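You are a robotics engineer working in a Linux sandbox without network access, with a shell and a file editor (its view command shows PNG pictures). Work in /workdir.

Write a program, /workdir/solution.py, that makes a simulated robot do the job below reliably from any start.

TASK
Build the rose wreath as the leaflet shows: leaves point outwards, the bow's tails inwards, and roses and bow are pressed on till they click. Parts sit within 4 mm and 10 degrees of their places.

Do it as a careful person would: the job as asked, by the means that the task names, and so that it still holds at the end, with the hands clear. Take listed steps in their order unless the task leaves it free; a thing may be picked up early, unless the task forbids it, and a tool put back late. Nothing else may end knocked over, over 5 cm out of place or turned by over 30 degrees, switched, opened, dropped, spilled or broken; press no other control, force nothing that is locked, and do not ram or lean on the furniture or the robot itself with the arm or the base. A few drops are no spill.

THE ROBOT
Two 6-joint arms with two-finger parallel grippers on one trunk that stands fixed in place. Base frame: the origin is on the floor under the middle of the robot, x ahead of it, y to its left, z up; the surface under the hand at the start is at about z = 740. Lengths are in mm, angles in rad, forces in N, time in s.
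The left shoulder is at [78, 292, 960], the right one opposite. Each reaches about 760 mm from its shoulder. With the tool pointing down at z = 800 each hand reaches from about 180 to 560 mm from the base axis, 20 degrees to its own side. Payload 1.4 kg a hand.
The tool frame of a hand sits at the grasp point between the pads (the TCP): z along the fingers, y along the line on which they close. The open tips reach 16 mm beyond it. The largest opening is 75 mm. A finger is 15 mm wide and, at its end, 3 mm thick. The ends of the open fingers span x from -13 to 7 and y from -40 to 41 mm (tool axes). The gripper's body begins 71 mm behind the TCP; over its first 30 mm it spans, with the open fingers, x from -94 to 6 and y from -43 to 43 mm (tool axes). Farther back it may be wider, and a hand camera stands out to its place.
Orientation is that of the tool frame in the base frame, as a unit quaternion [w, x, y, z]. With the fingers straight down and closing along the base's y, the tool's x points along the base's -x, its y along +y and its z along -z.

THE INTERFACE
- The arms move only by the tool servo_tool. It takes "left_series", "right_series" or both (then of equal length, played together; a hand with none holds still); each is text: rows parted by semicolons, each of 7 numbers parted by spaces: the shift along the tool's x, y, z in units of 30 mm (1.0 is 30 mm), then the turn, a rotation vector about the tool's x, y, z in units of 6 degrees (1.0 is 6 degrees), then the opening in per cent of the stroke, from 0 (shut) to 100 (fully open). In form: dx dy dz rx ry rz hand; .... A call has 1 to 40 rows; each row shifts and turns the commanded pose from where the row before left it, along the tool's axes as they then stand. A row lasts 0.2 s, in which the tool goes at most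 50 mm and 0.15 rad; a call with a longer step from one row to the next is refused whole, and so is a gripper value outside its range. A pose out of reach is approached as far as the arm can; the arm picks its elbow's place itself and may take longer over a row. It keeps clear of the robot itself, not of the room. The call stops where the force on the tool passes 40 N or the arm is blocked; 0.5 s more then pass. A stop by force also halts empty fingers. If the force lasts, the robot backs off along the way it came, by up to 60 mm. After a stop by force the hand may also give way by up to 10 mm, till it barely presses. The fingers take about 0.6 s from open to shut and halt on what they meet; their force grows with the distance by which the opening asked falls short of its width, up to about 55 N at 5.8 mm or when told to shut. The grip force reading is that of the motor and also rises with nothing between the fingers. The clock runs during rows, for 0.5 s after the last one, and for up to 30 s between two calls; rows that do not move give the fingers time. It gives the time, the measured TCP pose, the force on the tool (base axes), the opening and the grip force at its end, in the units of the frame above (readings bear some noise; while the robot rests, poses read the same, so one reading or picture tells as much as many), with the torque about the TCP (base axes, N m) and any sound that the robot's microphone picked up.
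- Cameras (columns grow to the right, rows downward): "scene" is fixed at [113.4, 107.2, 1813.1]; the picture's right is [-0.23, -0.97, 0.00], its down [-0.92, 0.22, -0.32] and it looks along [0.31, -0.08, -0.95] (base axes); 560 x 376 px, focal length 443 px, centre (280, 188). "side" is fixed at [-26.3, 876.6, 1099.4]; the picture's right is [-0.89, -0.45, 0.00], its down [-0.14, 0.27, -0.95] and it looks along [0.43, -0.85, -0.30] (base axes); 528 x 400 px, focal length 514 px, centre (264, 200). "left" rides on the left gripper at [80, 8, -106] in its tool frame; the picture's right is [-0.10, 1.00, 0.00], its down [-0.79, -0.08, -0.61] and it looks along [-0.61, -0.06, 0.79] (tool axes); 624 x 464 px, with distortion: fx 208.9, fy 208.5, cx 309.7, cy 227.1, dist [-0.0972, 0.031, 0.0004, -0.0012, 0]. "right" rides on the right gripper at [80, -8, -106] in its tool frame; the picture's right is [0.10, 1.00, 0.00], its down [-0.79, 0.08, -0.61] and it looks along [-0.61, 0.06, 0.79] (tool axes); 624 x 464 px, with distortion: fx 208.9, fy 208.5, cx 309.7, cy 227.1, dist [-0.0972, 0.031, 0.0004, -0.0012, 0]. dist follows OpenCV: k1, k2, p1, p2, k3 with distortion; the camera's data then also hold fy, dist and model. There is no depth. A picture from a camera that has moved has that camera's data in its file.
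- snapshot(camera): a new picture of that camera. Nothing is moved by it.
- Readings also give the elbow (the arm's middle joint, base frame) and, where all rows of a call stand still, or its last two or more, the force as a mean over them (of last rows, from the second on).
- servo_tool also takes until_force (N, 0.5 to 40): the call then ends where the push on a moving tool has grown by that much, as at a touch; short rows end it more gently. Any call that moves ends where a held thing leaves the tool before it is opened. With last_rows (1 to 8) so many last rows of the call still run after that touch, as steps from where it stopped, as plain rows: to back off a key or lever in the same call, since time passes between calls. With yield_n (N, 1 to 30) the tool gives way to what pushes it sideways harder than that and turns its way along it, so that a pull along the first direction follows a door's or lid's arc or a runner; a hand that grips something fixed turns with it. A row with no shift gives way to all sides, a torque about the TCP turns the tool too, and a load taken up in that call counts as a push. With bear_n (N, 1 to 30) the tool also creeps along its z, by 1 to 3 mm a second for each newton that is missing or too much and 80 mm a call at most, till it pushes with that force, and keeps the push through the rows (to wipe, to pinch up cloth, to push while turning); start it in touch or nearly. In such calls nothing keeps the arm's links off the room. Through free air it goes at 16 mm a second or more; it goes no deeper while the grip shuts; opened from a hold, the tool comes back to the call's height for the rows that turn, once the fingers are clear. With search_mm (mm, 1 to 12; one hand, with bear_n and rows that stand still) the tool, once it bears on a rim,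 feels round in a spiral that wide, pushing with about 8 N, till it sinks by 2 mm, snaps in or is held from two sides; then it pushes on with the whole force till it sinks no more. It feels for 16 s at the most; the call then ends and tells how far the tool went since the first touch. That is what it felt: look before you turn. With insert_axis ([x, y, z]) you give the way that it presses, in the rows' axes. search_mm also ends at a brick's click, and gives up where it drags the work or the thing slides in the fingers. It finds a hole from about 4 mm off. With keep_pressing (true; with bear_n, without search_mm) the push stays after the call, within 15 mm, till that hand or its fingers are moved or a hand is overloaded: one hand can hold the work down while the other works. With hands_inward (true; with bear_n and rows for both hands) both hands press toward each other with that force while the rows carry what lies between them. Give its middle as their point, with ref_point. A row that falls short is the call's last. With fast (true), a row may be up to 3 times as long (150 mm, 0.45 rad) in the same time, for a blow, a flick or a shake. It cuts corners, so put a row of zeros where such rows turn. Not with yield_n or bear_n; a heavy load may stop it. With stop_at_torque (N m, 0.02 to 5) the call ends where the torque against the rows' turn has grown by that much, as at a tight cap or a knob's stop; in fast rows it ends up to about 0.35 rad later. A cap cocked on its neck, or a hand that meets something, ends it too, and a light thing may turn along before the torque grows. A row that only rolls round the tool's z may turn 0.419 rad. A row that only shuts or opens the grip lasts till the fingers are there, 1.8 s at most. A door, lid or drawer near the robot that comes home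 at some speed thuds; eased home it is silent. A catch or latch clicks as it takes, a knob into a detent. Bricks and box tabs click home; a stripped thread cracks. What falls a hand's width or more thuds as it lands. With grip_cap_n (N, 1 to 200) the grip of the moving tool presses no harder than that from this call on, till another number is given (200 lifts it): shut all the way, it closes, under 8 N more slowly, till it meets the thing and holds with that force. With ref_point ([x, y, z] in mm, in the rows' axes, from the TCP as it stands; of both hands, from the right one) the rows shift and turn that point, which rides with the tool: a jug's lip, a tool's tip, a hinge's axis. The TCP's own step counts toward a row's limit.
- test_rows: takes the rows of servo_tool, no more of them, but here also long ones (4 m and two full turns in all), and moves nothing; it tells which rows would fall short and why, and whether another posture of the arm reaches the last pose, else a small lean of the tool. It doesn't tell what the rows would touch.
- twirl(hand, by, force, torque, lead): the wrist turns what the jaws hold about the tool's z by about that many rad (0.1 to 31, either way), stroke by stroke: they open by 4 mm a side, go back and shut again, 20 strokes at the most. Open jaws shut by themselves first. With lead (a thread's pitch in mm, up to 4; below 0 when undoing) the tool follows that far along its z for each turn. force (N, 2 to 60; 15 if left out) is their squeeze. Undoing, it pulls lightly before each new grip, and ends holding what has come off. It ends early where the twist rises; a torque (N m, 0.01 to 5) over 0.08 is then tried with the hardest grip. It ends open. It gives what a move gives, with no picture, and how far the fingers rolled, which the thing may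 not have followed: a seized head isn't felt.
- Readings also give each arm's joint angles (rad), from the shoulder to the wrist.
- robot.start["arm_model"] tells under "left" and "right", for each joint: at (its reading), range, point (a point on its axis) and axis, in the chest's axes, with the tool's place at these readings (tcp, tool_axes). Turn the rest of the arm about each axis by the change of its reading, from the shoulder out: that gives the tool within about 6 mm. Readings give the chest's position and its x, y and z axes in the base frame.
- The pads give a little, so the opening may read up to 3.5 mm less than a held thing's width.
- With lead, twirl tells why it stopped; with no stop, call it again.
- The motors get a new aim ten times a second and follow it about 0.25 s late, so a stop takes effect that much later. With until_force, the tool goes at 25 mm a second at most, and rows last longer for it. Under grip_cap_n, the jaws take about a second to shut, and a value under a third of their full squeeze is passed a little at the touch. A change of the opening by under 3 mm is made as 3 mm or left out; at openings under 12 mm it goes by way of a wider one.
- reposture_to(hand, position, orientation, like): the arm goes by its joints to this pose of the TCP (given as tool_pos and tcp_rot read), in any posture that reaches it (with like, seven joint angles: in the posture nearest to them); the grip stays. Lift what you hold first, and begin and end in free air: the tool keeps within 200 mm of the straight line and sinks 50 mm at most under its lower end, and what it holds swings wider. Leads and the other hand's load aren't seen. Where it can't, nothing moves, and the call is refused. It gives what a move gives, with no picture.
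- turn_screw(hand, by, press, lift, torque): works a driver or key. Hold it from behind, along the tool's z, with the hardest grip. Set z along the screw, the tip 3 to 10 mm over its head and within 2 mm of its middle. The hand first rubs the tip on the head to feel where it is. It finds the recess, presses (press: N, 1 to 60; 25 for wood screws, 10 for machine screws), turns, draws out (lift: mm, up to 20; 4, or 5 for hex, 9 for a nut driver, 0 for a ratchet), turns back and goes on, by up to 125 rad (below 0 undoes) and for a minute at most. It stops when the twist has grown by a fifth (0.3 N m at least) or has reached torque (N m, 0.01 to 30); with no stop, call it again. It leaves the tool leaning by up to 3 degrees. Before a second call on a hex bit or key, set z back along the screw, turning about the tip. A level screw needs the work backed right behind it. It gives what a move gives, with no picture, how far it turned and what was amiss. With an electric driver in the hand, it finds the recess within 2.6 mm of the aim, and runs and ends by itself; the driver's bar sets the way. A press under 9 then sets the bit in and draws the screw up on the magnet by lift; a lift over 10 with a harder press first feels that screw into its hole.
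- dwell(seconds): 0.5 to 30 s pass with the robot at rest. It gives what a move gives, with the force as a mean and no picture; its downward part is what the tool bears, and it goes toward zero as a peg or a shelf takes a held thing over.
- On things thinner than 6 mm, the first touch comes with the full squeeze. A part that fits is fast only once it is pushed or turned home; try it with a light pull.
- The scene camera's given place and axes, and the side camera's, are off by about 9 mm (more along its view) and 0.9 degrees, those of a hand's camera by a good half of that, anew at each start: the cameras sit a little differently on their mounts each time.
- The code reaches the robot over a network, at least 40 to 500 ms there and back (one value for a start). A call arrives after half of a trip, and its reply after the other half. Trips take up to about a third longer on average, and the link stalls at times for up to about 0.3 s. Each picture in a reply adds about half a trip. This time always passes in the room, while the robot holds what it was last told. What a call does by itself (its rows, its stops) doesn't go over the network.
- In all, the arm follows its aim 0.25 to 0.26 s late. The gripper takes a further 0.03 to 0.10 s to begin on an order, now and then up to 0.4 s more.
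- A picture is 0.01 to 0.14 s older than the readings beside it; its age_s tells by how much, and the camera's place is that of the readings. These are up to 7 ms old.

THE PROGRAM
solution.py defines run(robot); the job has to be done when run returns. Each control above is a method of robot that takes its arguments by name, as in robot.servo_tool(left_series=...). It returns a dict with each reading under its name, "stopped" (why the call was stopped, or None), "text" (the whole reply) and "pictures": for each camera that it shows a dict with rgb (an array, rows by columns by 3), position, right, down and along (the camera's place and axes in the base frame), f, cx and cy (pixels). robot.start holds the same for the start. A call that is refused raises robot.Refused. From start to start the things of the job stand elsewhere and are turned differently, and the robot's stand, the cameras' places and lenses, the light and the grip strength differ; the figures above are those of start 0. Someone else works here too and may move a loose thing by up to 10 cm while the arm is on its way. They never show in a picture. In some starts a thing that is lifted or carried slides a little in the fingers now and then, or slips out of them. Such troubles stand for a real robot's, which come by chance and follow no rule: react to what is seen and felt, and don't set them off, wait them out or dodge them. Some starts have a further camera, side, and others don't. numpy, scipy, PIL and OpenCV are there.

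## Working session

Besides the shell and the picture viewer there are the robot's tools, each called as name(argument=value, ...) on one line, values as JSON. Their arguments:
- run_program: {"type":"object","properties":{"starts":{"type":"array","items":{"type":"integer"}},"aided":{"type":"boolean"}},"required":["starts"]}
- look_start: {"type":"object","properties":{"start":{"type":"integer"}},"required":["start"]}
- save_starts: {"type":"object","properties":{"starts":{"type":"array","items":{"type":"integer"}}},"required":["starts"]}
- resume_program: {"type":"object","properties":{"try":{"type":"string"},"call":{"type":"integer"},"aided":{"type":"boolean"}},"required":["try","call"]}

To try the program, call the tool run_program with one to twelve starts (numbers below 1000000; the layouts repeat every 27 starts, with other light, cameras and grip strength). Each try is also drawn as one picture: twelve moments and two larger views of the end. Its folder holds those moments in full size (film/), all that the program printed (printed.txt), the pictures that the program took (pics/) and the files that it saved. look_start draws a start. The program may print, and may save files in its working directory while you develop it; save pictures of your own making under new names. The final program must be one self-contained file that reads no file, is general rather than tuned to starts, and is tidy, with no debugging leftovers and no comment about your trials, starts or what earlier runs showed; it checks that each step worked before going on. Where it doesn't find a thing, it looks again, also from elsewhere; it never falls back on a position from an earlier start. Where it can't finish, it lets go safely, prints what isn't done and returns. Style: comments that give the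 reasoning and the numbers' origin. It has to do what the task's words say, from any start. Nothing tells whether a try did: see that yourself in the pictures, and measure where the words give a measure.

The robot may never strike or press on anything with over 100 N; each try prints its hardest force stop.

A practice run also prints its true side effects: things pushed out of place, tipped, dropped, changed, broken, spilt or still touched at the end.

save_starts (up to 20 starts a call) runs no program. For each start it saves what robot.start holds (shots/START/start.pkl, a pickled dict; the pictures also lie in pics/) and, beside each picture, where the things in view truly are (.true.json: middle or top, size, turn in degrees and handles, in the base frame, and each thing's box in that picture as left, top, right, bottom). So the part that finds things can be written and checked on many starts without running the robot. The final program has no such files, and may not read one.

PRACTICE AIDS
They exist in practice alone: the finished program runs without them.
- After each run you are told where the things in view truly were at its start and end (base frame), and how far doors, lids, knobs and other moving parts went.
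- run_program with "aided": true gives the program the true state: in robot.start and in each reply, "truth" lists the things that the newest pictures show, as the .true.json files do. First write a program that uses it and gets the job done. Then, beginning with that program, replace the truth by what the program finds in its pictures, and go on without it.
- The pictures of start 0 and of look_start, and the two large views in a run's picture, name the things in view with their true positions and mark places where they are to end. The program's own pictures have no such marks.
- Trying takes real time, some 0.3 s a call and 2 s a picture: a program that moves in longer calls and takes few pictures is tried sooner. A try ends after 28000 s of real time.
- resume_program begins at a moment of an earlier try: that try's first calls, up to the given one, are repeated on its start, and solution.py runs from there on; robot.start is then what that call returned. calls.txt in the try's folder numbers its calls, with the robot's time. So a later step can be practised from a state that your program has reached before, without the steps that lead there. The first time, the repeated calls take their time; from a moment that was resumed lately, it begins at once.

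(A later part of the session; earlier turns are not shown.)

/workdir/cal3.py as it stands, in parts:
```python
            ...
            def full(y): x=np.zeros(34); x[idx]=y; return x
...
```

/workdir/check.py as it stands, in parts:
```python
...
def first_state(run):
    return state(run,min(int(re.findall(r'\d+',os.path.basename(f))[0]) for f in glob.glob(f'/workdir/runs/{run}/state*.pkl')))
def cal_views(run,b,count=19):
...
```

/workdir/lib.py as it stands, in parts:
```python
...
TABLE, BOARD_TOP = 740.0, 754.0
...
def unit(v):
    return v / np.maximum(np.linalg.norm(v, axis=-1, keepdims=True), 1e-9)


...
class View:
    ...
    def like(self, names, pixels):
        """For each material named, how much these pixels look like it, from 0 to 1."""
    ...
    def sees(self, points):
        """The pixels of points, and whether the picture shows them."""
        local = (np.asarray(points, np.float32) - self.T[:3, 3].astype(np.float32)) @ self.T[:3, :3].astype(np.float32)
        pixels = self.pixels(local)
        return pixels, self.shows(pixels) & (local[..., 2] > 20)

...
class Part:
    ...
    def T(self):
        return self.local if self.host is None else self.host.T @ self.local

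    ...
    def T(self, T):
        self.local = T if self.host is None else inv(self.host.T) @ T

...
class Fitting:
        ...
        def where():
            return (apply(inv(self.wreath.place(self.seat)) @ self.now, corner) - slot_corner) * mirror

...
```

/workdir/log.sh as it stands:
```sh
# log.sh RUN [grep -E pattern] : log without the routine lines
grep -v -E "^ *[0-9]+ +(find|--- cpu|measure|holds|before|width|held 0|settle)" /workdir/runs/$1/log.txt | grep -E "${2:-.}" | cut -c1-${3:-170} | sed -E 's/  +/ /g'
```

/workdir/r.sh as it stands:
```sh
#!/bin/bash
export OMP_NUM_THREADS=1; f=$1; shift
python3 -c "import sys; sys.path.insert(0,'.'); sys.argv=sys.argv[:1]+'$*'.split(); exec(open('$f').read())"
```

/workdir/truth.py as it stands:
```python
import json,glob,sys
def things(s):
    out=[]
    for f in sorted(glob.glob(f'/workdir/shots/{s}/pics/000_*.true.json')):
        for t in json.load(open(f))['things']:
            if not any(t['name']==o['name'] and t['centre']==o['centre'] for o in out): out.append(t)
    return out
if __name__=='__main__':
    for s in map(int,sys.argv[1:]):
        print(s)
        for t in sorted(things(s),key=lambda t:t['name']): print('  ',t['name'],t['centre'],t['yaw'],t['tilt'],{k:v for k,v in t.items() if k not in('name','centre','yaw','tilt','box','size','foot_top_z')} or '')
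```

```bash
cd /workdir; cat src/j_fitting.py; ./log.sh 059_start86 | head -80
```

```text
# ---------------------------------------------------------------- fitting one part

def slip(arm, size):
    """The covariance of a held part's move: it mostly slides between the pads, or turns about the line on which they close."""
    M = freedoms(arm.tool @ pose(None, [0, 0, 8]), apply(arm.tool @ arm.hold, arm.load.shape.middle))
    return M @ loose([size, size / 2, size], np.array([0.03, 0.06, 0.03]) * size) @ M.T


def held_pose(arm, views):
    """The held part's guess; if it is not where it was in the fingers, other poses are tried."""
    shape, expected, best = arm.load.shape, arm.tool @ arm.anchor, None
    for attempt, move in enumerate(RANDOM.multivariate_normal(np.zeros(6), slip(arm, 4.5), 30)):
        T = nudge(expected, move, apply(expected, shape.middle)) if attempt else arm.tool @ arm.hold
        guess = Guess(shape, T, slip(arm, 4 if attempt else 1.5), views, expected=expected)
        fit([guess], ROUGH)
        guess.worth = guess.share * guess.met.sum() * (1 if attempt else 1.25)  # a slip needs clear evidence
        best = max(best or guess, guess, key=lambda each: each.worth)
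        if attempt in (0, 10, 20) and best.best_share > (0.6 if attempt == 0 else 0.5):
            break
    say("    held", attempt, twist(arm.tool @ arm.hold, best.T, apply(best.T, shape.middle)) / ([1] * 3 + [DEG] * 3), best.met.round(), best.shown.round())  #DEV
    mark(views, "held %.2f" % best.share, (arm.load.kind, best.T))  #DEV
    return best


def screened(ways, point, screens):
    """For each direction, whether one of some points stands in the way of seeing a point from there."""
    rays = screens - point
    grazing = np.sqrt(np.maximum((rays ** 2).sum(1) - 4.5 ** 2, 0))  # for a line of sight that passes 4.5 mm beside
    return np.concatenate([(some @ rays.T > grazing).any(1) for some in batches(ways, 300)])


def offsets(count, spacing):
    """Aims for one attempt after another: the middle twice, then a spiral round it."""
    numbers = np.maximum(np.arange(count) - 1, 0)
    return spacing * np.sqrt(numbers)[:, None] * np.c_[np.cos(2.4 * numbers), np.sin(2.4 * numbers), 0 * numbers]


def leaf_tilt(side, share=1.0):
    """A leaf goes in with its blades raised and one side down, so that a corner of its tab leads."""
    return rot_y(-20 * DEG * share) @ rot_x(20 * DEG * share * side)


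class Fitting:
    """Brings a held part into its seat.  The arm can place it to a millimetre or so, which the fits only just allow;
    so both cameras measure it against the ring before each attempt, and its depth afterwards tells whether it went in."""

    def __init__(self, wreath, arm, seat):
        self.wreath, self.bench, self.arm, self.seat = wreath, wreath.bench, arm, seat
        self.part, self.witness = arm.load, None

    @property
    def now(self):
        return self.arm.tool @ self.arm.hold

    def go(self, T, within=None, step=4.0, touching=False):
        self.arm.go(T @ inv(self.arm.hold), within, step, touching)

    def arrive(self, T, points, later, force=0):
        """Carry the part to a pose over its seat, and have the other hand's camera watch some points of it from the side.

        That hand keeps clear of the part's later poses, of the command that presses it, and of the way back."""
        bench, arm, shape = self.bench, self.arm, self.part.shape
        bench.travel(arm, T @ inv(arm.hold))
        tools = np.array(later) @ inv(arm.hold)
        ahead = list(arm.posture(np.array([*tools, tools[-1] @ pose(None, [0, 0, -APPROACH])])))
        ahead.append(ahead[-2] + arm.strain(T[:3, 3], -force * UP))
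        body = shape.sparse[np.linalg.norm(shape.sparse[:, None] - points, axis=2).min(1) > 16]
        screens = np.vstack([apply(T, body), apply(arm.tool, hand_shape(round(arm.width)).sparse)])
        watched, seated = apply(T, points), apply(self.wreath.place(self.seat), points)
        own = unit((arm.tool @ arm.eye)[:3, 3] - seated.mean(0))

        def wish(ways):
            return 2.5 * ((ways @ own) ** 2 + np.abs(ways[:, 2] - 0.5) + 2 * np.mean([screened(ways, point, screens) for point in watched], 0))

        with contextlib.suppress(Trouble):  # one camera will do if it must
            self.witness = bench.stand(np.vstack([seated + 8 * UP, seated + 28 * UP]), wish, [bench.other(arm)], (215, 255, 290, 330, 390), ahead)
        say("   witness", *(np.round(x, 1) for x in (bench.last if self.witness else [])), "own", own)  #DEV
        self.gauge(1.5, ROUGH)
        arm.anchor = arm.hold

    def views(self):
        return [self.bench.snap(arm) for arm in (self.witness, self.arm) if arm]

    def gauge(self, doubt=0.7, reaches=FINE):
        """Measure the ring, and the part in the fingers, where it may have slid from its anchor by so many mm.

        Were the anchor moved each time, the part would creep along whichever way the pictures tell the least of."""
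        arm, views, place = self.arm, self.views(), self.wreath.place(self.seat)
        guess = self.wreath.measure(views, self.part, self.now, slip(arm, doubt), reaches, arm.tool @ arm.anchor)
        if gap(place, self.wreath.place(self.seat))[0] > 20:
            raise Trouble("the wreath has been moved")
        slipped = guess.surprise > 3.5
        if guess.best_share < 0.45:
            T = held_pose(arm, guess.views).T
            slipped = gap(T, guess.T)[0] > 2
            guess = self.wreath.measure(views, self.part, T, slip(arm, 1.5), ROUGH) if slipped else guess
        if guess.best_share < 0.3:
            raise Trouble("the %s is not seen in the fingers" % NAMES[self.part.kind])
        arm.hold = inv(arm.tool) @ guess.T
        say("      off anchor", twist(arm.tool @ arm.anchor, guess.T, guess.pivot) / ([1] * 3 + [DEG] * 3), "%.1f" % guess.surprise, slipped)  #DEV
        if slipped:
            arm.anchor = arm.hold

    def lower(self, target, point, above, below):
        """Sink a point of the part through its place in a pose, from some mm above to some mm below; target gives that pose."""
        arm = self.arm

        def miss():
            """Sideways from the way down, and in height."""
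            way, offset = arm.swoop(apply(self.now, point)), apply(self.now, point) - apply(target(), point)
            return np.linalg.norm(offset - way * offset[2] / way[2]), offset[2]

        def start(height):
            way = arm.swoop(apply(target(), point))
            return shifted(target(), way * height / way[2]) @ inv(arm.hold)

        arm.go(start(above + 1), 1.2, 4)
        self.gauge()
        arm.go(start(above), 0.6, 4, done=lambda: miss()[0] < 0.45 and -0.8 < miss()[1] - above < 2 and arm.near(start(above), 2))
        say("   over %.1f %.1f" % miss())  #DEV
        arm.sink(apply(self.now, point), miss()[1] + below)

    # ---- arcs

    def arc_pose(self, heights, pinned, offset):
        """The pose with its two joints at these heights over their places, one of them exactly over its own."""
        place, neighbours = self.wreath.place(self.seat), self.wreath.neighbours(self.seat.quarter)
        ends = {way: (neighbours[way].T @ JOINTS[-way] if way in neighbours else place @ JOINTS[way])[:3, 3] + heights[way] * UP for way in JOINTS}
        chord, own = unit(ends[1] - ends[-1]), (JOINTS[1] - JOINTS[-1])[:3, 3]
        R = rot_z(np.arctan2(chord[1], chord[0])) @ rot_y(-np.arcsin(chord[2])) @ rot_z(-np.arctan2(own[1], own[0]))
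        return pose(R, ends[pinned] + offset - R @ JOINTS[pinned][:3, 3])

    def join_arc(self):
        """Lower the arc half way into one joint after the other, then right down.  An end that waits is kept clear by a tilt."""
        ways = waiting = list(self.wreath.neighbours(self.seat.quarter))
        joint = lambda way: self.wreath.neighbours(self.seat.quarter)[way].T @ JOINTS[-way]
        height = lambda way: (self.now @ JOINTS[way] - joint(way))[2, 3] - RING_TOP
        place = self.wreath.place(self.seat)
        self.arrive(shifted(place, 28 * UP), np.array([JOINTS[way][:3, 3] + RING_TOP * UP for way in ways]), [place])
        for offset in offsets(5 + 4 * len(ways), 0.6):
            way = waiting[0]
            offset = offset - 0.5 * way * joint(way)[:3, 1]  # the dovetail is chamfered, but the arcs' ends are not
            heights = {way: RING_TOP - 0.5, -way: RING_TOP + (8 if -way in waiting else -8 if -way in ways else -0.5)}
            self.lower(lambda: self.arc_pose(heights, way, offset), JOINTS[way][:3, 3], 2.7, 5.3)
            self.gauge(1.0, ROUGH)
            say("   arc down", way, offset[:2], *[(inv(joint(w)) @ self.now @ JOINTS[w])[:3, 3] for w in ways], self.arm.force)  #DEV
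            if -3.3 < height(way) < -1.6:  # on top of its neighbour it stays higher than this
                self.arm.sink((self.now @ JOINTS[way])[:3, 3], 4)
                self.gauge(1.0, ROUGH)
                say("   arc more", *[(inv(joint(w)) @ self.now @ JOINTS[w])[:3, 3] for w in ways], self.arm.force)  #DEV
            waiting = [each for each in ways if height(each) > -3.3]
            if not waiting:
                return self.go(self.arc_pose({-1: -1, 1: -1}, way, 0), step=2, touching=True)
        raise Trouble("the arc does not go into its joint")

    # ---- leaves

    def plant_leaf(self, side):
        """The tab has only half a millimetre of play.  Tilted, its lowest corner finds the slot from 1.5 mm off,
        slides down into the slot's own corner and sinks by 3 mm; only then is it raised upright."""
        arm, mirror = self.arm, np.array([1, side, 1])
        corner, slot_corner = np.array([-1.2, -2.95 * side, -TAB]), np.array([-1.75, -3.55 * side, 0])

        def at(x, y, z, share=1.0):
            R = leaf_tilt(side, share)
            return self.wreath.place(self.seat) @ pose(R, slot_corner + mirror * [x, y, z] - R @ corner)

        def where():
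            return (apply(inv(self.wreath.place(self.seat)) @ self.now, corner) - slot_corner) * mirror

        def push(force, *poses, onset=-1.0):
            """More than some 4 N would turn the leaf in the fingers; much more than 1 N sideways would drag it out again."""
            path = np.vstack([line(A @ inv(arm.hold), B @ inv(arm.hold), 0.8) for A, B in zip((self.now,) + poses, poses)])
            strain = arm.strain(apply(self.now, corner), self.wreath.place(self.seat)[:3, :3] @ (mirror * force))
            arm.follow(arm.posture(path) + np.outer(ramp(np.arange(1, len(path) + 1) / len(path), onset, onset + 0.5), strain), touching=True)
            self.gauge(1.0, ROUGH)
            say("   leaf", force, where())  #DEV
            return where()

        self.arrive(at(2, 3.6, 18), np.array([[0, 0, -8.0], [0, 0, -2]]), [at(0, 0, -3), at(0, 0, -5, 0.5), at(0, 0, -TAB, 0)])
        for aim in offsets(10, 0.8) + [1.5, 2.1, -0.5]:
            self.lower(lambda: at(*aim), corner, 3, 3)
            x, y, z = where()
            say("   leaf over", aim[:2], where())  #DEV
            for force in (0.45, 0.8, 1.2):
                if -2.6 < z < 0.2 + 2 * (force < 0.5) and -1 < x < 3.8:
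                    x, y, z = push([-0.45, -force, -1.8], at(x - 0.5, y - 1.5, z - 1.5))
            if z < -1.5:
                x, y, z = push([-0.2, -0.2, -2], *(at(x - 0.25 * k, y - 0.25 * k, z - 0.7 * k, 1 - k / 3) for k in (1, 2, 3)))
            for force in (1, 1.5, 2, 2.5):
                if -9 < z < -3:
                    x, y, z = push([0, 0, -force], at(x, y, -TAB - 1, 0), onset=0.5)
            if z < -7:
                return
            self.go(shifted(self.now, (5 - z) * UP))
        raise Trouble("the leaf does not go into its slot")

    # ---- roses and bow

    def press_on(self, T):
        """Set the socket on the peg, where it sinks to a detent 2 mm short of home, and press till it clicks."""
        host = self.wreath.arcs[self.seat.quarter]
        local = inv(host.T) @ T
        at = lambda offset: shifted(host.T @ local, offset)
        height = lambda: (self.now - at(0))[2, 3]
        self.arrive(at(40 * UP), np.array([[0, 0, 3.0]]), [T], 32)  # from this height the hand's own camera still sees the peg
        self.arm.clicked = False
        for offset in offsets(7, 0.8):
            self.lower(lambda: at(offset + 6.5 * UP), np.zeros(3), 3.5, 4.5)
            say("   peg down", offset[:2], (self.now - at(0))[:3, 3], self.arm.force)  #DEV
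            if 4.5 < height() < 6:  # on top of the peg it stays at 7 mm; this may be the socket's mouth
                self.arm.press(self.now[:3, 3], (6,))
                say("   peg pushed", (self.now - at(0))[:3, 3])  #DEV
            if height() <= 4.5:
                self.arm.press(self.now[:3, 3], (8, 14, 20, 26, 32))
            if self.arm.clicked:
                return
        raise Trouble("the %s does not click on" % NAMES[self.part.kind])
 131 missing ['looped', 'orange', 'orange', 'orange', 'white', 'white', 'white', 'leaf', 'leaf', 'leaf', 'leaf', 'leaf']
 131 FETCH plain [478.2 373.7 765.7] tilt 1
 136 plan 5.1 left grip 0 cost 0.2 lean 0 room 0.40 at [478.2 375.3 765.2]
 145 BRING 4.9 seat None [527.8 409.6 775.3] lean 0 room 0.26
 153 FETCH plain [412.9 392.9 765.4] tilt 0
 157 plan 4.8 left grip 0 cost 0.2 lean 0 room 0.59 at [411.2 393.9 765.4]
 164 BRING 4.6 seat None [419.7 433.9 776.1] lean 0 room 0.58
 171 FETCH bow [405.2 130.7 753.6] tilt 1
 176 plan 4.9 left grip 1 cost 0.0 lean 22 room 0.70 at [405.2 131.3 753.1]
 184 BRING 4.8 seat None [582.9 203.8 763.8] lean 22 room 0.30
 211 SETBACK no looped arc is found
 230 SETBACK no looped arc is found
 249 SETBACK no looped arc is found
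 268 SETBACK no looped arc is found
 287 SETBACK no looped arc is found
 306 SETBACK no looped arc is found
 308 VERDICT BAD arc1 377.9/80 z+7, arc2 347.2/10 z+7, arc3 250.8/100 z+7, leaf0 255.1/10 z-10, leaf0 155.2/46 z-10 (15)
```

```bash
cd /workdir; python3 truth.py 5; head -60 runs/059_start86/log.txt | cut -c1-200; ls runs/059_start86 | head -30; cat src/fa_find.py
```

```text
5
   leaf sprig [294.0, 4.0, 742.0] 113.0 34 
   leaf sprig [477.0, -210.0, 759.0] 0.0 3 
   leaf sprig [577.0, -237.0, 742.0] -73.0 34 
   leaf sprig [558.0, -134.0, 749.0] 150.0 18 
   leaf sprig [681.0, -336.0, 742.0] 55.0 34 
   looped wreath arc [561.0, 70.0, 751.0] 78.0 0 
   plain wreath arc [588.0, 358.0, 758.0] -112.0 16 
   plain wreath arc [466.0, 374.0, 765.0] -106.0 0 
   plain wreath arc [400.0, 393.0, 765.0] -106.0 0 
   satin bow [395.0, 133.0, 754.0] 129.0 0 
   wreath rose [275.0, -107.0, 756.0] 115.0 0 
   wreath rose [327.0, -233.0, 770.0] 68.0 0 
   wreath rose [383.0, -152.0, 770.0] 85.0 0 
   wreath rose [385.0, -369.0, 756.0] 24.0 0 
   wreath rose [456.0, -369.0, 756.0] -30.0 0 
   wreath rose [394.0, -16.0, 756.0] 28.0 0 
  39   find plain [605. 365.] heat 0.82 quality 0.75  [(0.74, 'p', 15), (0.66, 'p', 17), (0.73, 'p', 16), (0.75, 'p', 15), (0.75, 'p', 15)]
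  39   find plain [485. 385.] heat 0.76 quality 0.89  [(0.89, 'p', 1), (0.89, 'p', 1)]
  39   find plain [420. 400.] heat 0.70 quality 0.89  [(0.89, 'p', 0), (0.89, 'p', 0)]
  39   find bow [395. 140.] heat 0.54 quality 0.85  [(0.85, 'b', 1), (0.64, 'b', 166), (0.38, 'b', 56), (0.45, 'b', 30), (0.84, 'b', 1), (0.64, 'b', 171), (0.85, 'b', 1)]
  39   find white [725. 145.] heat 0.45 quality 0.32  [(0.21, 'w', 37), (0.31, 'w', 165), (0.27, 'w', 131), (0.27, 'w', 2), (0.26, 'w', 78), (0.21, 'w', 101), (0.32, 'w', 164)]
  39   find white [735. 260.] heat 0.43 quality 0.38  [(0.38, 'w', 74), (0.14, 'w', 107), (0.24, 'w', 158), (0.32, 'w', 12), (0.22, 'w', 41), (0.3, 'w', 74), (0.38, 'w', 74)]
  39   find white [725. 195.] heat 0.35 quality 0.39  [(0.35, 'w', 109), (0.35, 'w', 171), (0.3, 'w', 141), (0.39, 'w', 64), (0.29, 'w', 2), (0.29, 'w', 33), (0.38, 'w', 63)]
  39   find white [730. 230.] heat 0.27 quality 0.38  [(0.33, 'w', 120), (0.32, 'w', 76), (0.36, 'w', 178), (0.29, 'w', 43), (0.38, 'w', 12), (0.35, 'w', 81), (0.38, 'w', 13)]
  39   find white [740. 290.] heat 0.25 quality 0.00  [(0.0, 'w', 126), (0.0, 'w', 64), (0.0, 'w', 26), (0.0, 'w', 177), (0.0, 'w', 95), (0.0, 'w', 146), (0.0, 'w', 126)]
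  39   find white [725. 170.] heat 0.16 quality 0.37  [(0.35, 'w', 148), (0.32, 'w', 109), (0.34, 'w', 71), (0.32, 'w', 5), (0.36, 'w', 40), (0.35, 'w', 174), (0.37, 'w', 40)]
  39   find white [510. 235.] heat 0.14 quality 0.12  [(0.08, 'w', 36), (0.12, 'w', 75), (0.1, 'w', 124), (0.12, 'w', 4), (0.09, 'w', 154), (0.1, 'w', 124), (0.12, 'w', 74)]
  39   find leaf [575. 375.] heat 0.42 quality 0.29  [(0.0, 'l', 32), (0.19, 'l', 101), (0.0, 'l', 157), (0.12, 'l', 2), (0.0, 'l', 44), (0.08, 'l', 155), (0.19, 'l', 101)]
  39   find leaf [565. 350.] heat 0.15 quality 0.19  [(0.08, 'l', 11), (0.04, 'l', 119), (0.19, 'l', 175), (0.07, 'l', 8), (0.0, 'l', 40), (0.18, 'l', 78), (0.14, 'l', 175)]
  48   find white [735. 260.] heat 0.12 quality 0.00 close [(0.0, 'w', 117), (0.0, 'w', 56), (0.0, 'w', 166), (0.0, 'w', 2), (0.0, 'w', 112), (0.0, 'w', 76), (0.0, 'w', 117)]
  56   find white [725. 195.] heat 0.12 quality 0.10 close [(0.07, 'w', 165), (0.0, 'w', 105), (0.0, 'w', 67), (0.0, 'w', 4), (0.0, 'w', 34), (0.0, 'w', 168), (0.1, 'w', 165)]
  67   find white [730. 230.] heat 0.12 quality 0.00 close [(0.0, 'w', 168), (0.0, 'w', 3), (0.0, 'w', 38), (0.0, 'w', 79), (0.0, 'w', 133), (0.0, 'w', 80), (0.0, 'w', 168)]
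  76   find white [725. 145.] heat 0.12 quality 0.22 close [(0.22, 'w', 148), (0.19, 'w', 55), (0.18, 'w', 24), (0.17, 'w', 107), (0.0, 'w', 180), (0.18, 'w', 141), (0.22, 'w', 147)]
  82   find leaf [575. 375.] heat 0.12 quality 0.38 close [(0.22, 'l', 160), (0.28, 'l', 123), (0.08, 'l', 132), (0.04, 'l', 46), (0.11, 'l', 152), (0.17, 'l', 94), (0.25, 'l', 123)]
  93   find white [725. 170.] heat 0.12 quality 0.15 close [(0.0, 'w', 0), (0.07, 'w', 124), (0.12, 'w', 93), (0.1, 'w', 175), (0.06, 'w', 57), (0.15, 'w', 155), (0.12, 'w', 156)]
 131   find white [730. 140.] heat 0.13 quality 0.22  [(0.17, 'w', 163), (0.22, 'w', 82), (0.22, 'w', 42), (0.21, 'w', 122), (0.15, 'w', 3), (0.06, 'w', 158), (0.22, 'w', 80)]
 131 missing ['looped', 'orange', 'orange', 'orange', 'white', 'white', 'white', 'leaf', 'leaf', 'leaf', 'leaf', 'leaf']
 131 --- cpu 49 real 370 mem 232
 131 FETCH plain [478.2 373.7 765.7] tilt 1
 136   plan 5.1 left grip 0 cost 0.2 lean 0 room 0.40 at [478.2 375.3 765.2]
 138     before [-1.1 -1.   0.3] [454.] [526.] 0.93
 143     width 33.4 34.6 [ 0.2 -0.2  0.5] [-0.1  0.  -0.2]
 145     held 0 [ 0.5  0.9  0.5 -0.   0.1 -1.7] [429.] [479.]
 145 --- cpu 52 real 390 mem 280
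 145   BRING 4.9 seat None [527.8 409.6 775.3] lean 0 room 0.26
 153 --- cpu 52 real 398 mem 280
 153 FETCH plain [412.9 392.9 765.4] tilt 0
 157   plan 4.8 left grip 0 cost 0.2 lean 0 room 0.59 at [411.2 393.9 765.4]
 159     before [-0.3 -1.3  0.2] [460.] [530.] 0.93
 162     width 33.4 34.6 [-0.8 -0.6 -0.3] [0.7 0.  0.5]
 164     held 0 [ 0.6  1.4  0.5  0.2  0.2 -1. ] [434.] [478.]
 164 --- cpu 55 real 418 mem 280
 164   BRING 4.6 seat None [419.7 433.9 776.1] lean 0 room 0.58
 171 --- cpu 55 real 428 mem 280
 171 FETCH bow [405.2 130.7 753.6] tilt 1
 176   plan 4.9 left grip 1 cost 0.0 lean 22 room 0.70 at [405.2 131.3 753.1]
 179     before [ 0.6 -0.1  0.9] [276.] [294.] 0.90
 182     width 60.8 62.6 [0.4 0.1 0.1] [0.1 0.  1. ]
 184     held 0 [ 0.6  0.6  1.4 -1.5 -1.4  0.3] [211.] [237.]
 184 --- cpu 58 real 447 mem 280
 184   BRING 4.8 seat None [582.9 203.8 763.8] lean 22 room 0.30
 191 --- cpu 59 real 455 mem 280
 211   find white [725. 140.] heat 0.15 quality 0.25  [(0.24, 'w', 135), (0.23, 'w', 53), (0.13, 'w', 88), (0.23, 'w', 10), (0.17, 'w', 167), (0.19, 'w', 59), (0.25, 'w', 135)]
 211 SETBACK no looped arc is found
 211 --- cpu 66 real 494 mem 280
 230 SETBACK no looped arc is found
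 230 --- cpu 72 real 525 mem 280
 249   find white [730. 140.] heat 0.15 quality 0.26  [(0.19, 'w', 65), (0.2, 'w', 7), (0.18, 'w', 177), (0.22, 'w', 130), (0.17, 'w', 96), (0.21, 'w', 29), (0.26, 'w', 124)]
 249 SETBACK no looped arc is found
 249 --- cpu 79 real 566 mem 280
 268 SETBACK no looped arc is found
 268 --- cpu 84 real 595 mem 280
 287 SETBACK no looped arc is found
 287 --- cpu 89 real 622 mem 280
 306   find white [730. 140.] heat 0.14 quality 0.22  [(0.16, 'w', 17), (0.2, 'w', 80), (0.22, 'w', 47), (0.18, 'w', 150), (0.18, 'w', 111), (0.08, 'w', 180), (0.22, 'w', 45)]
 306 SETBACK no looped arc is found
calls.txt
film
film.png
log.txt
marks.pkl
pics
printed.txt
solution.py
state131.pkl
state145.pkl
state153.pkl
state164.pkl
state171.pkl
state184.pkl
state191.pkl
state211.pkl
state230.pkl
state249.pkl
state268.pkl
state287.pkl
state306.pkl
# ---------------------------------------------------------------- finding the parts

ARCS, ROSES = ("looped", "plain"), ("orange", "white")
NAMES = {"looped": "looped arc", "plain": "plain arc", "leaf": "leaf", "orange": "orange rose", "white": "white rose", "bow": "bow"}
FOUND, SURE = 0.53, 0.63  # qualities of a find: the right part and pose get 0.55 to 0.9, anything else less
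STOCK = {"looped": 1, "plain": 3, "bow": 1, "orange": 3, "white": 3, "leaf": 5}
# The tilts, in degrees about its x and y, in which a part stays on a flat top or (the leaf, upright) in a slot.
RESTS = {"looped": [(0, 0)], "plain": [(0, 0)], "bow": [(0, 0)], "leaf": [(0, 34), (0, 34), (0, 0), (61, 1), (-61, 1), (0, -167)],
         **dict.fromkeys(ROSES, [(0, 0), (0, 64), (0, 180)])}


def slotted(shape, T):
    """Only a slot keeps a leaf upright."""
    return (shape is SHAPES["leaf"]) & (T[..., 2, 2] > 0.98)


def resting(shape, R, places, ground):
    """Poses with these turns, their middles over these places, lowered onto the ground."""
    T = stack(R, at_height(places, 0)) @ pose(None, -shape.middle)
    rises = [(ground.under(world) - world[..., 2]).max(1) for world in (spread_out(some, shape.sparse) for some in batches(T, 500))]
    T[:, 2, 3] += np.where(slotted(shape, T), ground.under(T[:, :3, 3]) - T[:, 2, 3], np.concatenate(rises))
    return T


def best_views(views, point, count):
    """The pictures that show a point largest, and from different sides."""
    views = [view for view in views if view.sees(point + circle(12, 0, 4))[1].all()]
    offsets = np.array([view.T[:3, 3] - point for view in views]).reshape(-1, 3)
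    worth, chosen = np.array([view.focal[0] for view in views]) / np.linalg.norm(offsets, axis=1), []
    for _ in range(min(count, len(views))):
        chosen.append(worth.argmax())
        worth *= ramp(np.linalg.norm(unit(offsets) - unit(offsets[chosen[-1]]), axis=1), -0.2, 0.7)
        worth[chosen] = 0
    return [views[i] for i in chosen]


def cover(shape, views, point, blur):
    """A function that rates many poses at once, in pictures blurred by so many mm.

    Half is for the shape lying on its colours, and half for their ending where it does, in twelve directions."""
    (corners, inward), ways, layers = shape.corners, circle(1, 0)[:, :2].astype(np.float32), []
    for view in views:
        scale = view.focal[0] / np.linalg.norm(view.T[:3, 3] - point)
        either = np.max([view.paint(name) for name in shape.spots], 0)
        # One piece of a thing may hide another, so any of its colours counts for something; hidden pixels tell nothing.
        images = [either] + [cv2.addWeighted(either, 0.6, view.paint(name), 0.4, 0) for name in shape.spots]
        images = [cv2.GaussianBlur(np.where(view.hidden, np.uint8(110), image), (0, 0), max(0.3, blur * scale)) for image in images]
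        layers.append((view, images, ways * ((1 + blur) * scale + 0.7)))

    def score(T):
        total = 0
        for view, (either, *images), steps in layers:
            local = inv(view.T) @ T
            total += sum(sample(image, view.pixels(spread_out(local, points))).sum(1) for image, points in zip(images, shape.spots.values())) / 70
            pixels = view.pixels(spread_out(local, corners)).astype(np.float32)
            last = (ways @ pixels.transpose(0, 2, 1)).argmax(2)
            ends = np.take_along_axis(pixels, last[..., None], 1)
            within = view.pixels((corners + (3 + blur) * inward)[last] @ local[:, :3, :3].transpose(0, 2, 1) + local[:, None, :3, 3])
            total += (np.maximum(sample(either, ends - steps), sample(either, within)) - sample(either, ends + steps)).mean(1)
        return total / (2 * 255 * len(views))

    return lambda T: np.concatenate([score(some) for some in batches(T, 800)])


def fitted(shape, T, views):
    """A guess fitted from a rough pose, with its quality: how well edges and colours bear it out, from 0 to 1."""
    guess = Guess(shape, T, loose(3, 3 / shape.size), views)
    fit([guess], (6, 4, 3, 2, 2), [loose(0.7, 0.002)] * len(views))
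    covers = [cover(shape, [view], guess.pivot, 0)(guess.T[None])[0] for view in guess.views]
    sights = unit(apply(inv(guess.T), np.array([view.T[:3, 3] for view in views])) - shape.middle)
    weights = (np.abs(sights @ shape.normals.T) @ shape.areas) ** 2  # a picture that shows a blade edge on tells little
    guess.quality = np.sqrt(max(weights @ covers / weights.sum(), 0) * (weights @ guess.met) / max(weights @ guess.shown, 10 * weights.mean()))
    return guess


def search(kinds, point, reach, views, ground, hints=()):
    """The part that best explains the pictures near a point: its quality from 0 to 1, its kind and its pose.

    Random poses are scored by the colours under them, the best are bred for a few rounds, and the last ones are fitted."""
    rng, shape, count = np.random.default_rng(1), SHAPES[kinds[-1]], 6000
    tilts = at_height(rng.choice(RESTS[kinds[0]], count) * DEG, 0)
    leans = rng.normal(size=(count, 3)) * rng.choice([0, 0, 0.2, 0.3 if kinds[0] in ARCS else 0.8], (count, 1))
    R = Rotation.from_rotvec(np.outer(rng.uniform(0, 2 * np.pi, count), UP)) * Rotation.from_rotvec(leans) * Rotation.from_rotvec(tilts)
    T = resting(shape, R.as_matrix(), point[:2] + rng.uniform(-reach, reach, (count, 2)), ground)
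    keys = np.array([[0, 0, 0], [0, 0, 30]]) if kinds[0] in ROSES else thin(shape.sparse, 30)
    for step, kept in ((3.5, 40), (2.8, 28), (2.2, 20), (1.7, 14), (1.3, 10), (1, 8), (0, 6)):
        scores = cover(shape, views, point, 0.7 * step)(T)
        lowered = resting(shape, T[:, :3, :3], spread_out(T, shape.middle[None])[:, 0, :2], ground)
        scores -= np.minimum(0.008 * np.abs(T - lowered)[:, 2, 3], 0.04 if kinds[0] == "leaf" else 0.2)
        places, tilts, best = spread_out(T, keys), tilt_of(T), []
        for _ in range(kept):
            best.append(scores.argmax())
            # The survivors are to differ from each other, in their tilts too.
            scores -= np.linalg.norm(places - places[best[-1]], axis=2).mean(1) < 9
            scores -= (np.abs(tilts - tilts[best[-1]]) < 0.5) * (0.2 if kinds[0] in ROSES else 0.02)
        T = T[best]
        if step:
            moves = rng.normal(size=(kept, 50, 6)) * step * np.r_[1, 1, 0.7, np.array([0.8, 0.8, 1.2]) / shape.size]
            moves[:, 0] = 0
            middles = spread_out(T, shape.middle[None])
            R = Rotation.from_rotvec(moves[..., 3:].reshape(-1, 3)).as_matrix().reshape(kept, -1, 3, 3) @ T[:, None, :3, :3]
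            T = stack(R, middles + moves[..., :3]).reshape(-1, 4, 4) @ pose(None, -shape.middle)
            if kinds[0] in ARCS:  # an arc may also slide along its ring
                T = T @ stack(Rotation.from_rotvec(np.outer(rng.permutation(moves[..., 0].ravel()) / 35 * moves.any(2).ravel(), UP)).as_matrix(), 0 * UP)
    scores, found = cover(shape, views, point, 0)(T), {}
    for kind in kinds:
        guesses = [fitted(SHAPES[kind], start, views[:4]) for start in [*T[scores > scores.max() - (0.08 if kind in ARCS else 0.25)], *hints]]
        guesses.append(fitted(SHAPES[kind], max(guesses, key=lambda guess: guess.quality).T, views[:4]))
        found[kind] = max(guesses, key=lambda guess: guess.quality)
        search.last = [(round(float(g.quality), 2), kind[0], round(np.nan_to_num(tilt_of(g.T)) / DEG)) for g in guesses]  #DEV
    # Two kinds of arc differ only in pegs, slots and loop: the right one has more of its outline on edges.
    kind = max(found, key=lambda kind: found[kind].met.sum())
    sideways = kind == "leaf" and abs(found[kind].T[2, 1]) > 0.7  # from above, such a leaf is little more than a line
    return max(guess.quality for guess in found.values()) + 0.1 * sideways, kind, found[kind].T


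class Colours:
    """For each spot of the table, how well the pictures agree that something of each colour lies on it."""

    def __init__(self, views, ground):
        self.spots = grid(np.arange(130, 860, 5), np.arange(-700, 760, 5)).reshape(146, -1, 2)
        level = ground.under(self.spots)
        points = np.array([np.dstack([self.spots, np.minimum(level, BOARD_TOP) + height]) for height in (7, 14, 21)])
        totals, weights = np.zeros(points.shape[:3] + (len(PAINTS),)), np.full(points.shape[:3], 0.15)
        for view in views:
            pixels, seen = view.sees(points)
            rays = points - view.T[:3, 3]
            seen &= ground.table[ground.cells(points + rays * (TABLE - 15 - points[..., 2:]) / rays[..., 2:])]  # the floor's colours mislead
            weight = seen * view.focal[0] / np.linalg.norm(rays, axis=3)
            totals += weight[..., None] * sample(np.dstack([view.paint(name) for name in PAINTS]), pixels) / 255
            weights += weight
        self.maps = ramp((totals / weights[..., None]).max(0), 0.2, 1) * ((level < BOARD_TOP + 10) & ground.table[ground.cells(self.spots)])[..., None]

    def erase(self, points, radius):
        near = np.zeros(self.spots.shape[:2], np.uint8)
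        for x, y in ((points[:, :2] - self.spots[0, 0]) / 5).round().astype(int).tolist():
            cv2.circle(near, (y, x), round(radius / 5), 1, -1)
        self.maps[near > 0] = 0

    def peak(self, paint, size):
        heat = cv2.GaussianBlur(self.maps[..., PAINTS.index(paint)], (0, 0), size / 5)
        return heat.max(), self.spots[np.unravel_index(heat.argmax(), heat.shape)]


def table_top(views, boards, spots):
    """Which of some spots lie within the table's edges.  The floor may look much like it, but not just like it."""
    points, votes, weights = np.dstack([spots, np.full(spots.shape[:2], TABLE)]), 0, 0.05
    for view in views:
        pixels, seen = view.sees(points)
        weight = seen * unit(view.T[:3, 3] - points)[..., 2] ** 2
        votes, weights = votes + weight * view.like(["table"], pixels)[0], weights + weight
    bare = np.uint8(votes / weights > 0.65)
    for place in boards:
        bare |= (np.abs((spots - place[:2]) @ rot_z(place[2])[:2, :2]) < BOARD_HALF + 5).all(2)
    _, labels, sizes, _ = cv2.connectedComponentsWithStats(cv2.morphologyEx(bare, cv2.MORPH_OPEN, np.ones((3, 3))), connectivity=4)
    corners = cv2.boxPoints(cv2.minAreaRect(cv2.findNonZero(np.uint8(labels == 1 + sizes[1:, -1].argmax()))))
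    return cv2.fillConvexPoly(0 * bare, corners.round().astype(int), 1)


def map_table(views, boards):
    """The heights of the boards and of all tall things: whatever no picture sees the bare top through."""
    ground = Heights().including([(BOARD, lying(place)) for place in boards])
    step, levels = 5, np.arange(0, 330, 15)
    spots = ground.CORNER + ground.CELL * np.moveaxis(np.indices(ground.SIZE // step), 0, 2) * step
    points = np.array([np.dstack([spots, np.full(spots.shape[:2], TABLE + level)]) for level in levels], np.float32)
    empty, table = np.zeros(points.shape[:3], np.uint8), table_top(views, boards, spots)
    for view in views:
        bare = np.uint8(255) * (view.paint("wood") > 128)
        for place in boards:
            BOARD.draw(view, lying(place), bare, value=255)
        pixels, seen = view.sees(points)
        empty += seen & (sample(cv2.erode(bare, np.ones((3, 3))), pixels) > 128)
    tall = np.cumprod(empty == 0, 0).sum(0).astype(np.float32) * levels[1] * table
    tall[spots[..., 0] < boards[:, 0].min() - BOARD_HALF[0] - 40] = 0
    # The parts' own blobs are lower and narrower than this; they are found and mapped one by one.
    tall = cv2.morphologyEx(tall * (tall > 50), cv2.MORPH_OPEN, np.ones((3, 3)))
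    # Wood-coloured print lets a picture see through a thing, so dents are filled.
    tall = cv2.dilate(np.where(tall > 0, cv2.morphologyEx(tall, cv2.MORPH_CLOSE, np.ones((1, 25))), 0), np.ones((3, 3)))
    # The parts lie within 130 mm of the boards, and may be moved by 100 more; what lies farther off is not touched.
    reach = np.ptp(boards[:, :2], axis=0) / 2 + BOARD_HALF + 230
    table &= (np.abs(spots - boards[:, :2].mean(0)) < reach).all(2)
    spread = [cv2.resize(image, tuple(ground.SIZE[::-1]), interpolation=cv2.INTER_NEAREST) for image in (tall, table)]
    return Heights(np.maximum(ground.top, TABLE + spread[0]).astype(np.float32), spread[1] > 0)


def find_parts(views, ground, known, missing, closer, add):
    """Look in the pictures for the missing parts, beside the known things; the big ones come first.

    known and missing give the present lists, closer takes near pictures of a point, and add notes a find."""
    colours, doubts = Colours([view.behind(known()) for view in views], ground), []

    def identify(kinds, point, pictures, least):
        things = [(shape, T) for shape, T in known() if np.linalg.norm(apply(T, shape.middle) - point) < 190]
        if len(pictures) < 2:
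            return FOUND / 2
        pictures = [view.behind(things) for view in pictures]
        quality, kind, T = search(kinds, point, 35 if kinds is ARCS else 16, pictures, ground.including(things))
        say("  find", kind, point[:2], "heat %.2f quality %.2f" % (heat, quality), "close" * (least == FOUND), getattr(search, "last", 0))  #DEV
        mark(pictures * (least == FOUND), "find %.2f" % quality, (kind, T))  #DEV
        if quality > least and kind in missing():
            add(kind, T)
        return quality

    for kinds, paint, size in ((ARCS, "green", 20), (["bow"], "red", 12), (["orange"], "orange", 11), (["white"], "white", 11), (["leaf"], "green", 10)):
        left = copy.deepcopy(colours)
        for _ in range(sum(kind in kinds for kind in missing()) + 5):
            for shape, T in known():
                left.erase(apply(T, shape.sparse), 8)
            heat, spot = left.peak(paint, size)
            if heat < (0.12 if kinds is not ARCS else 0.3) or not set(kinds) & set(missing()):
                break
            point = np.r_[spot, ground.under(spot) + 13]
            left.erase(point[None], 2 * size)
            doubts.append((identify(kinds, point, best_views(views, point, 5), SURE) + 0.3 * heat, kinds, point))
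    for promise, kinds, point in sorted(doubts, key=lambda doubt: -doubt[0] - (doubt[1] is ARCS)):
        explained = any(np.linalg.norm(apply(T, shape.sparse)[:, :2] - point[:2], axis=1).min() < 8 for shape, T in known())
        if promise > 0.32 and not explained and set(kinds) & set(missing()):
            with contextlib.suppress(Trouble):
                identify(kinds, point, closer(point, 3), FOUND)
```

```bash
cd /workdir; cat check.py t_.py | head -120; ls runs/059_start86/pics | head -20; cat > tmp/t.py <<'E'
from check import *
import lib, numpy as np, cv2
b = first_state('059_start86').bench if hasattr(first_state('059_start86'),'bench') else None
print(b.calibration.boards)
g=b.ground
im=np.dstack([np.clip((g.top-740)*2,0,255), g.table*120, g.table*0]).astype(np.uint8)
cv2.imwrite('tmp/g.png', cv2.resize(im[::-1,::-1],None,fx=0.7,fy=0.7))
E
./r.sh tmp/t.py
```

```text
# check.py RUN... : found parts vs truth, and the planner's first cost for each loose part
from seen import *
import truth,time,re
def last_state(run):
    return state(run,max(int(re.findall(r'\d+',os.path.basename(f))[0]) for f in glob.glob(f'/workdir/runs/{run}/state*.pkl')))
def first_state(run):
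    return state(run,min(int(re.findall(r'\d+',os.path.basename(f))[0]) for f in glob.glob(f'/workdir/runs/{run}/state*.pkl')))
def cal_views(run,b,count=19):
    snaps=[int(l.split()[0]) for l in open(f'/workdir/runs/{run}/calls.txt') if 'snapshot' in l]
    files=sorted(glob.glob(f'/workdir/runs/{run}/pics/*.png'),key=lambda f:int(os.path.basename(f).split('_')[0]))[-len(snaps):]
    bench=b.bench; views=[View(picture(run,snaps[0]),bench.scene_pose,*bench.tints['scene'])]
    for c,f in list(zip(snaps,files))[1:count]:
        p=picture(run,c); arm=bench.arms['right' in f]; v=View(p,None,*bench.tints[arm.side]); v.arm,v.width=arm,75
        v.q=arm.kin.inverse(camera_pose(p)@inv(arm.mount))
        v.slack=next((s[2] for s in bench.calibration.sights if np.abs(s[1]-v.q).max()<1e-3),np.zeros(6))
        bench.calibration.place(v); views.append(v)
    return views
def remapped(run):
    b=first_state(run)
    if run<'050':
        b.bench.ground=map_table(cal_views(run,b,19 if run>'049' else 17),b.bench.calibration.boards)
        for arm in b.bench.arms:
            under=b.bench.ground.within(arm.parking[:3,3],200); b.bench.ground.top[under]=np.minimum(b.bench.ground.top,np.maximum(Heights().top,arm.parking[2,3]-60))[under]
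    b.wreath=Wreath(b.bench); b.wreath.choose_site(); return b
if __name__=='__main__':
  for run in sys.argv[1:]:
    b=remapped(run); s=int(run.split('start')[1])%27; tr=[t for t in truth.things(s) if re.search('arc|leaf s|rose|bow',t['name'])]
    out=[]
    for t in tr:
        p=min(b.bench.parts,key=lambda p:np.linalg.norm(p.middle[:2]-t['centre'][:2]))
        if np.linalg.norm(p.middle[:2]-t['centre'][:2])>25: out.append('MISSED %s %s T%d'%(t['name'],t['centre'],t['tilt']))
        elif abs(tilt_of(p.T)/DEG-t['tilt'])>12: out.append('TILT %s %s %d/%d'%(p.kind,t['centre'],tilt_of(p.T)/DEG,t['tilt']))
    for p in b.bench.parts:
        cost,arm,g,T=b.planner(p,True)[1].plan()
        if cost>5.5: out.append('%s(%d,%d)T%d=%.1f'%(p.kind,*p.middle[:2],tilt_of(p.T)/DEG,cost)+('' if arm is None else ' g%d/%.1f r%.2f'%(grasps_of(p.kind).grip[g],grasps_of(p.kind).costs[g],arm.room(T))))
    print(run,b.wreath.site[:2,3].round(),'; '.join(out),flush=True)
from why import *
import time
def show(run,n,xy):
    b=state(run,n) if n else last_state(run); p=min([p for p in b.bench.parts if not p.seat],key=lambda p:np.linalg.norm(p.middle[:2]-xy))
    for a in b.bench.arms: a.load=None
    b.obstacle=None
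    ways,pl=b.planner(p,True); t=time.time(); cost,arm,g,T=pl.plan(); G=pl.grasps; more=''
    if arm:
        c,_,U,seat=pl.deliver(arm,np.array([g]),G.held[[g]],np.zeros(1)); P=U@inv(G.held[g].astype(float)); more='%s g%d/%.1f lean %.0f -> %s %s yaw %.0f tilt %.0f'%(arm.side,G.grip[g],G.costs[g],180-tilt_of(T)/DEG,seat,P[:3,3].round(),heading_of(P)/DEG,tilt_of(P)/DEG)
    print(run,n,p.kind,p.middle.round(),'T%.0f yaw %.0f'%(tilt_of(p.T)/DEG,heading_of(p.T)/DEG),'seats',sorted({w[0].quarter for w in ways}),'spots',len(pl.spots),'%.1f (%.1fs)'%(cost,time.time()-t),more or why(b,p))
    return b,p,pl
if __name__=='__main__':
    for a in (('051_start7',1021,[556,-234]),('051_start7',1049,[556,-234]),('051_start7',1164,[378,-49]),('051_start7',1280,[688,-129]),('051_start5',0,[577,-96]),('051_start4',0,[735,-133])): show(*a)
000_left.json
000_left.png
000_right.json
000_right.png
000_scene.json
000_scene.png
000_side.json
000_side.png
004_scene.json
004_scene.png
006_left.json
006_left.png
009_left.json
009_left.png
011_left.json
011_left.png
014_left.json
014_left.png
016_left.json
016_left.png
[[ 449.96  383.44   -0.28]
 [ 437.89 -213.     -0.01]]
```

View /workdir/runs/059_start86/pics/004_scene.png

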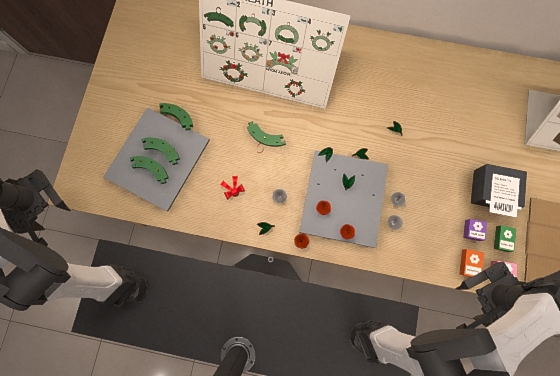

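View /workdir/tmp/g.png

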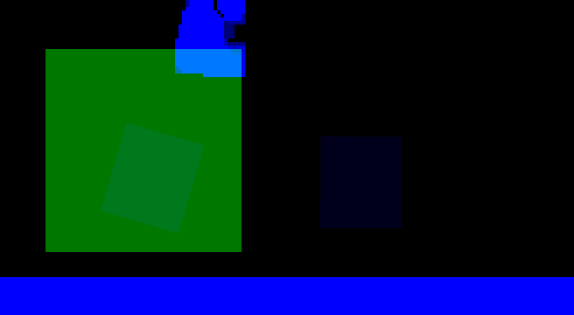

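```bash
cd /workdir; sed -n 1,140p src/c_vision.py
```

```text
# ---------------------------------------------------------------- pictures

PAINTS = ("green", "red", "orange", "white")
ROUGH, FINE = (8, 5, 3, 2, 2), (5, 3, 2, 2)  # how far from an outline edges are looked for, in pixels, round by round


def ramp(x, zero, one):
    return np.clip((x - zero) / (one - zero), 0, 1)


def camera_pose(picture):
    axes = np.array([picture["right"], picture["down"], picture["along"]]).T
    return pose(Rotation.from_matrix(axes).as_matrix(), picture["position"])


def sample(image, pixels):
    """An image's values between its pixels."""
    flat = np.reshape(pixels, (-1, 2)).astype(np.float32)
    width = min(max(len(flat), 1), 4096)
    padded = np.resize(flat, (len(flat) // width + 1, width, 2))
    values = cv2.remap(image, padded, None, cv2.INTER_LINEAR, borderMode=cv2.BORDER_REPLICATE)
    return values.reshape(-1, *image.shape[2:])[:len(flat)].reshape(np.shape(pixels)[:-1] + image.shape[2:]).astype(np.float32)


class View:
    """One picture, the pose of its camera, and how much each pixel looks like each material."""

    def __init__(self, picture, T=None, wood=(0.19, -0.33), board=0.63):
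        self.picture, self.rgb = picture, picture["rgb"]
        self.size = np.array(self.rgb.shape[1::-1])
        self.focal = np.array([picture["f"], picture.get("fy", picture["f"])])
        self.centre = np.array([picture["cx"], picture["cy"]])
        self.dist = np.array(picture.get("dist", [0] * 5), float)
        self.T = camera_pose(picture) if T is None else T
        self.hidden = np.zeros(self.rgb.shape[:2], np.uint8)
        # Log colour ratios do not change with brightness; the bare table top sets their zero, which removes the cast.
        log = np.log(cv2.GaussianBlur(self.rgb.astype(np.float32), (0, 0), 0.6) + 5)
        red, blue, light = log[..., 0] - log[..., 1], log[..., 2] - log[..., 1], log[..., 1]
        table = (red > 0.04) & (red < 0.4) & (red - blue > 0.3) & (blue > -0.75) & (light > 4.2)
        self.wood = (np.median(red[table]), np.median(blue[table])) if table.mean() > 0.03 else wood
        self.tint = (np.dstack([red - self.wood[0], blue - self.wood[1], light]) * 4096).astype(np.int16)
        self.board = board  # how much bluer than the table a board is
        self.paints = {}

    def like(self, names, pixels):
        """For each material named, how much these pixels look like it, from 0 to 1."""
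        red, blue, light = np.moveaxis(sample(self.tint, pixels) / 4096, -1, 0)
        green = lambda: ramp(red + 0.45 * np.clip(blue, 0, 1), -0.12, -0.36)
        grey = lambda: ramp(blue, 0.12, 0.26) * ramp(np.abs(red + 0.2), 0.3, 0.17) * ramp(light, 3.3, 3.9)
        rules = {
            "green": green,
            "orange": lambda: ramp(red, 0.15, 0.45) * ramp(blue, -0.1, -0.5),
            "red": lambda: ramp(red, 0.3, 0.7) * ramp(blue, -0.1, 0.15),
            "grey": grey,
            "white": lambda: grey() * ramp(blue - red - self.board, -0.025, -0.07),
            "wood": lambda: ramp(np.hypot(red, blue), 0.22, 0.12),
            "table": lambda: ramp(np.hypot(red, blue), 0.16, 0.08),  # the same, for its sunny and shady parts alike, but strictly
            "brass": lambda: ramp(red - blue, -0.25, 0.3),
            # The rest only serve to find edges along a row of pixels.
            "black": lambda: -light,
            "greens": lambda: green() * (1 + ramp(red, -0.7, -1.15)),  # a leaf's is deeper than an arc's
            "dark": lambda: ramp(light - light.max(-1, keepdims=True), -0.25, -0.7),
            "any": lambda: np.stack([(blue - red) / 0.16, light / 0.9, red / 0.5], -1)}
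        return [rules[name]() for name in names]

    def board_tints(self, points):
        """How much bluer than the table the grey at these points is."""
        pixels, seen = self.sees(points)
        red, blue, _ = sample(self.tint, pixels).T / 4096
        return (blue - red)[seen & (self.like(["grey"], pixels)[0] > 0.9)]

    def paint(self, name):
        """The same for the whole picture, from 0 to 255."""
        if name not in self.paints:
            self.paints[name] = (255 * self.like([name], np.indices(self.size).T)[0]).astype(np.uint8)
        return self.paints[name]

    def pixels(self, local):
        """Pixels of points given in the camera's own frame."""
        xy = local[..., :2] / np.maximum(local[..., 2:], 1.0)
        x, y = xy[..., 0], xy[..., 1]
        r2 = np.minimum(x * x + y * y, 6.0)
        k1, k2, p1, p2, _ = self.dist
        bent = xy * (1 + r2 * (k1 + k2 * r2))[..., None]
        bent += np.stack([2 * p1 * x * y + p2 * (r2 + 2 * x * x), p1 * (r2 + 2 * y * y) + 2 * p2 * x * y], -1)
        return bent * self.focal + self.centre

    def project(self, points):
        return self.pixels((np.asarray(points, float) - self.T[:3, 3]) @ self.T[:3, :3])

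    def rays(self, pixels):
        K = np.array([[self.focal[0], 0, self.centre[0]], [0, self.focal[1], self.centre[1]], [0, 0, 1]])
        xy = cv2.undistortPointsIter(np.reshape(pixels, (-1, 1, 2)).astype(float), K, self.dist, None, None,
                                     (cv2.TERM_CRITERIA_COUNT, 20, 0))[:, 0]
        return unit(np.c_[xy, np.ones(len(xy))] @ self.T[:3, :3].T)

    def on_plane(self, pixels, height):
        rays = self.rays(pixels)
        return self.T[:3, 3] + rays * ((height - self.T[2, 3]) / np.minimum(rays[:, 2:], -1e-3))

    def inside(self, pixels, border=2):
        return ((pixels > border) & (pixels < self.size - 1 - border)).all(-1)

    def shows(self, pixels, border=2):
        return self.inside(pixels, border) & (sample(self.hidden, pixels) == 0)

    def sees(self, points):
        """The pixels of points, and whether the picture shows them."""
        local = (np.asarray(points, np.float32) - self.T[:3, 3].astype(np.float32)) @ self.T[:3, :3].astype(np.float32)
        pixels = self.pixels(local)
        return pixels, self.shows(pixels) & (local[..., 2] > 20)

    def behind(self, things):
        """A copy in which these shapes, each with its pose, count as hidden."""
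        view, cover = copy.copy(self), np.zeros_like(self.hidden)
        for shape, T in things:
            shape.draw(self, T, cover, value=255)
        view.hidden = self.hidden | cv2.dilate(cover, cv2.getStructuringElement(cv2.MORPH_ELLIPSE, (5, 5)))
        return view


def thin(points, spacing):
    return points[np.unique(np.round(points / spacing), axis=0, return_index=True)[1]]


class Shape:
    """A rigid thing as triangle meshes, each of one material, from which its outline in any view follows."""

    def __init__(self, pieces, spacing=2.0):
        self.materials = sorted({material for material, _, _ in pieces})
        self.convex = len(pieces) == 1
        offsets = np.cumsum([0] + [len(points) for _, points, _ in pieces])
        self.vertices = np.vstack([points for _, points, _ in pieces]).astype(float)
        self.faces = np.vstack([np.array(faces) + offset for (_, _, faces), offset in zip(pieces, offsets)])
        self.face_material = np.concatenate([[self.materials.index(m)] * len(faces) for m, _, faces in pieces])
        self.inlaid = np.isin(np.array(self.materials)[self.face_material], ["brass", "dark"])  # always seen on top
        self.painted = np.isin(np.array(self.materials)[self.face_material], PAINTS)
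        corners = self.vertices[self.faces]
        self.middles = corners.mean(1)
        crossed = np.cross(corners[:, 1] - corners[:, 0], corners[:, 2] - corners[:, 0])
```

```bash
cd /workdir; cat > tmp/t.py <<'E'
from check import *
import lib, numpy as np, cv2, sys
out=[]
for run in sys.argv[1:]:
    b = first_state(run); views=cal_views(run,b); ground=b.bench.ground
    spots = ground.CORNER + ground.CELL * np.moveaxis(np.indices(ground.SIZE // 5), 0, 2) * 5
    points, votes, weights = np.dstack([spots, np.full(spots.shape[:2], TABLE)]), 0, 0.05
    for view in views:
        pixels, seen = view.sees(points)
        weight = seen * unit(view.T[:3, 3] - points)[..., 2] ** 2
        votes, weights = votes + weight * view.like(["table"], pixels)[0], weights + weight
    v=votes/weights
    im=np.dstack([v*255,v*255,np.where(v>0.65,255,v*128)]).astype(np.uint8)
    out.append(cv2.resize(im[::-1,::-1],None,fx=3,fy=3,interpolation=0))
cv2.imwrite('tmp/g.png', np.vstack(out))
E
./r.sh tmp/t.py 059_start86 059_start82 059_start93
```

```text
(no output)
```

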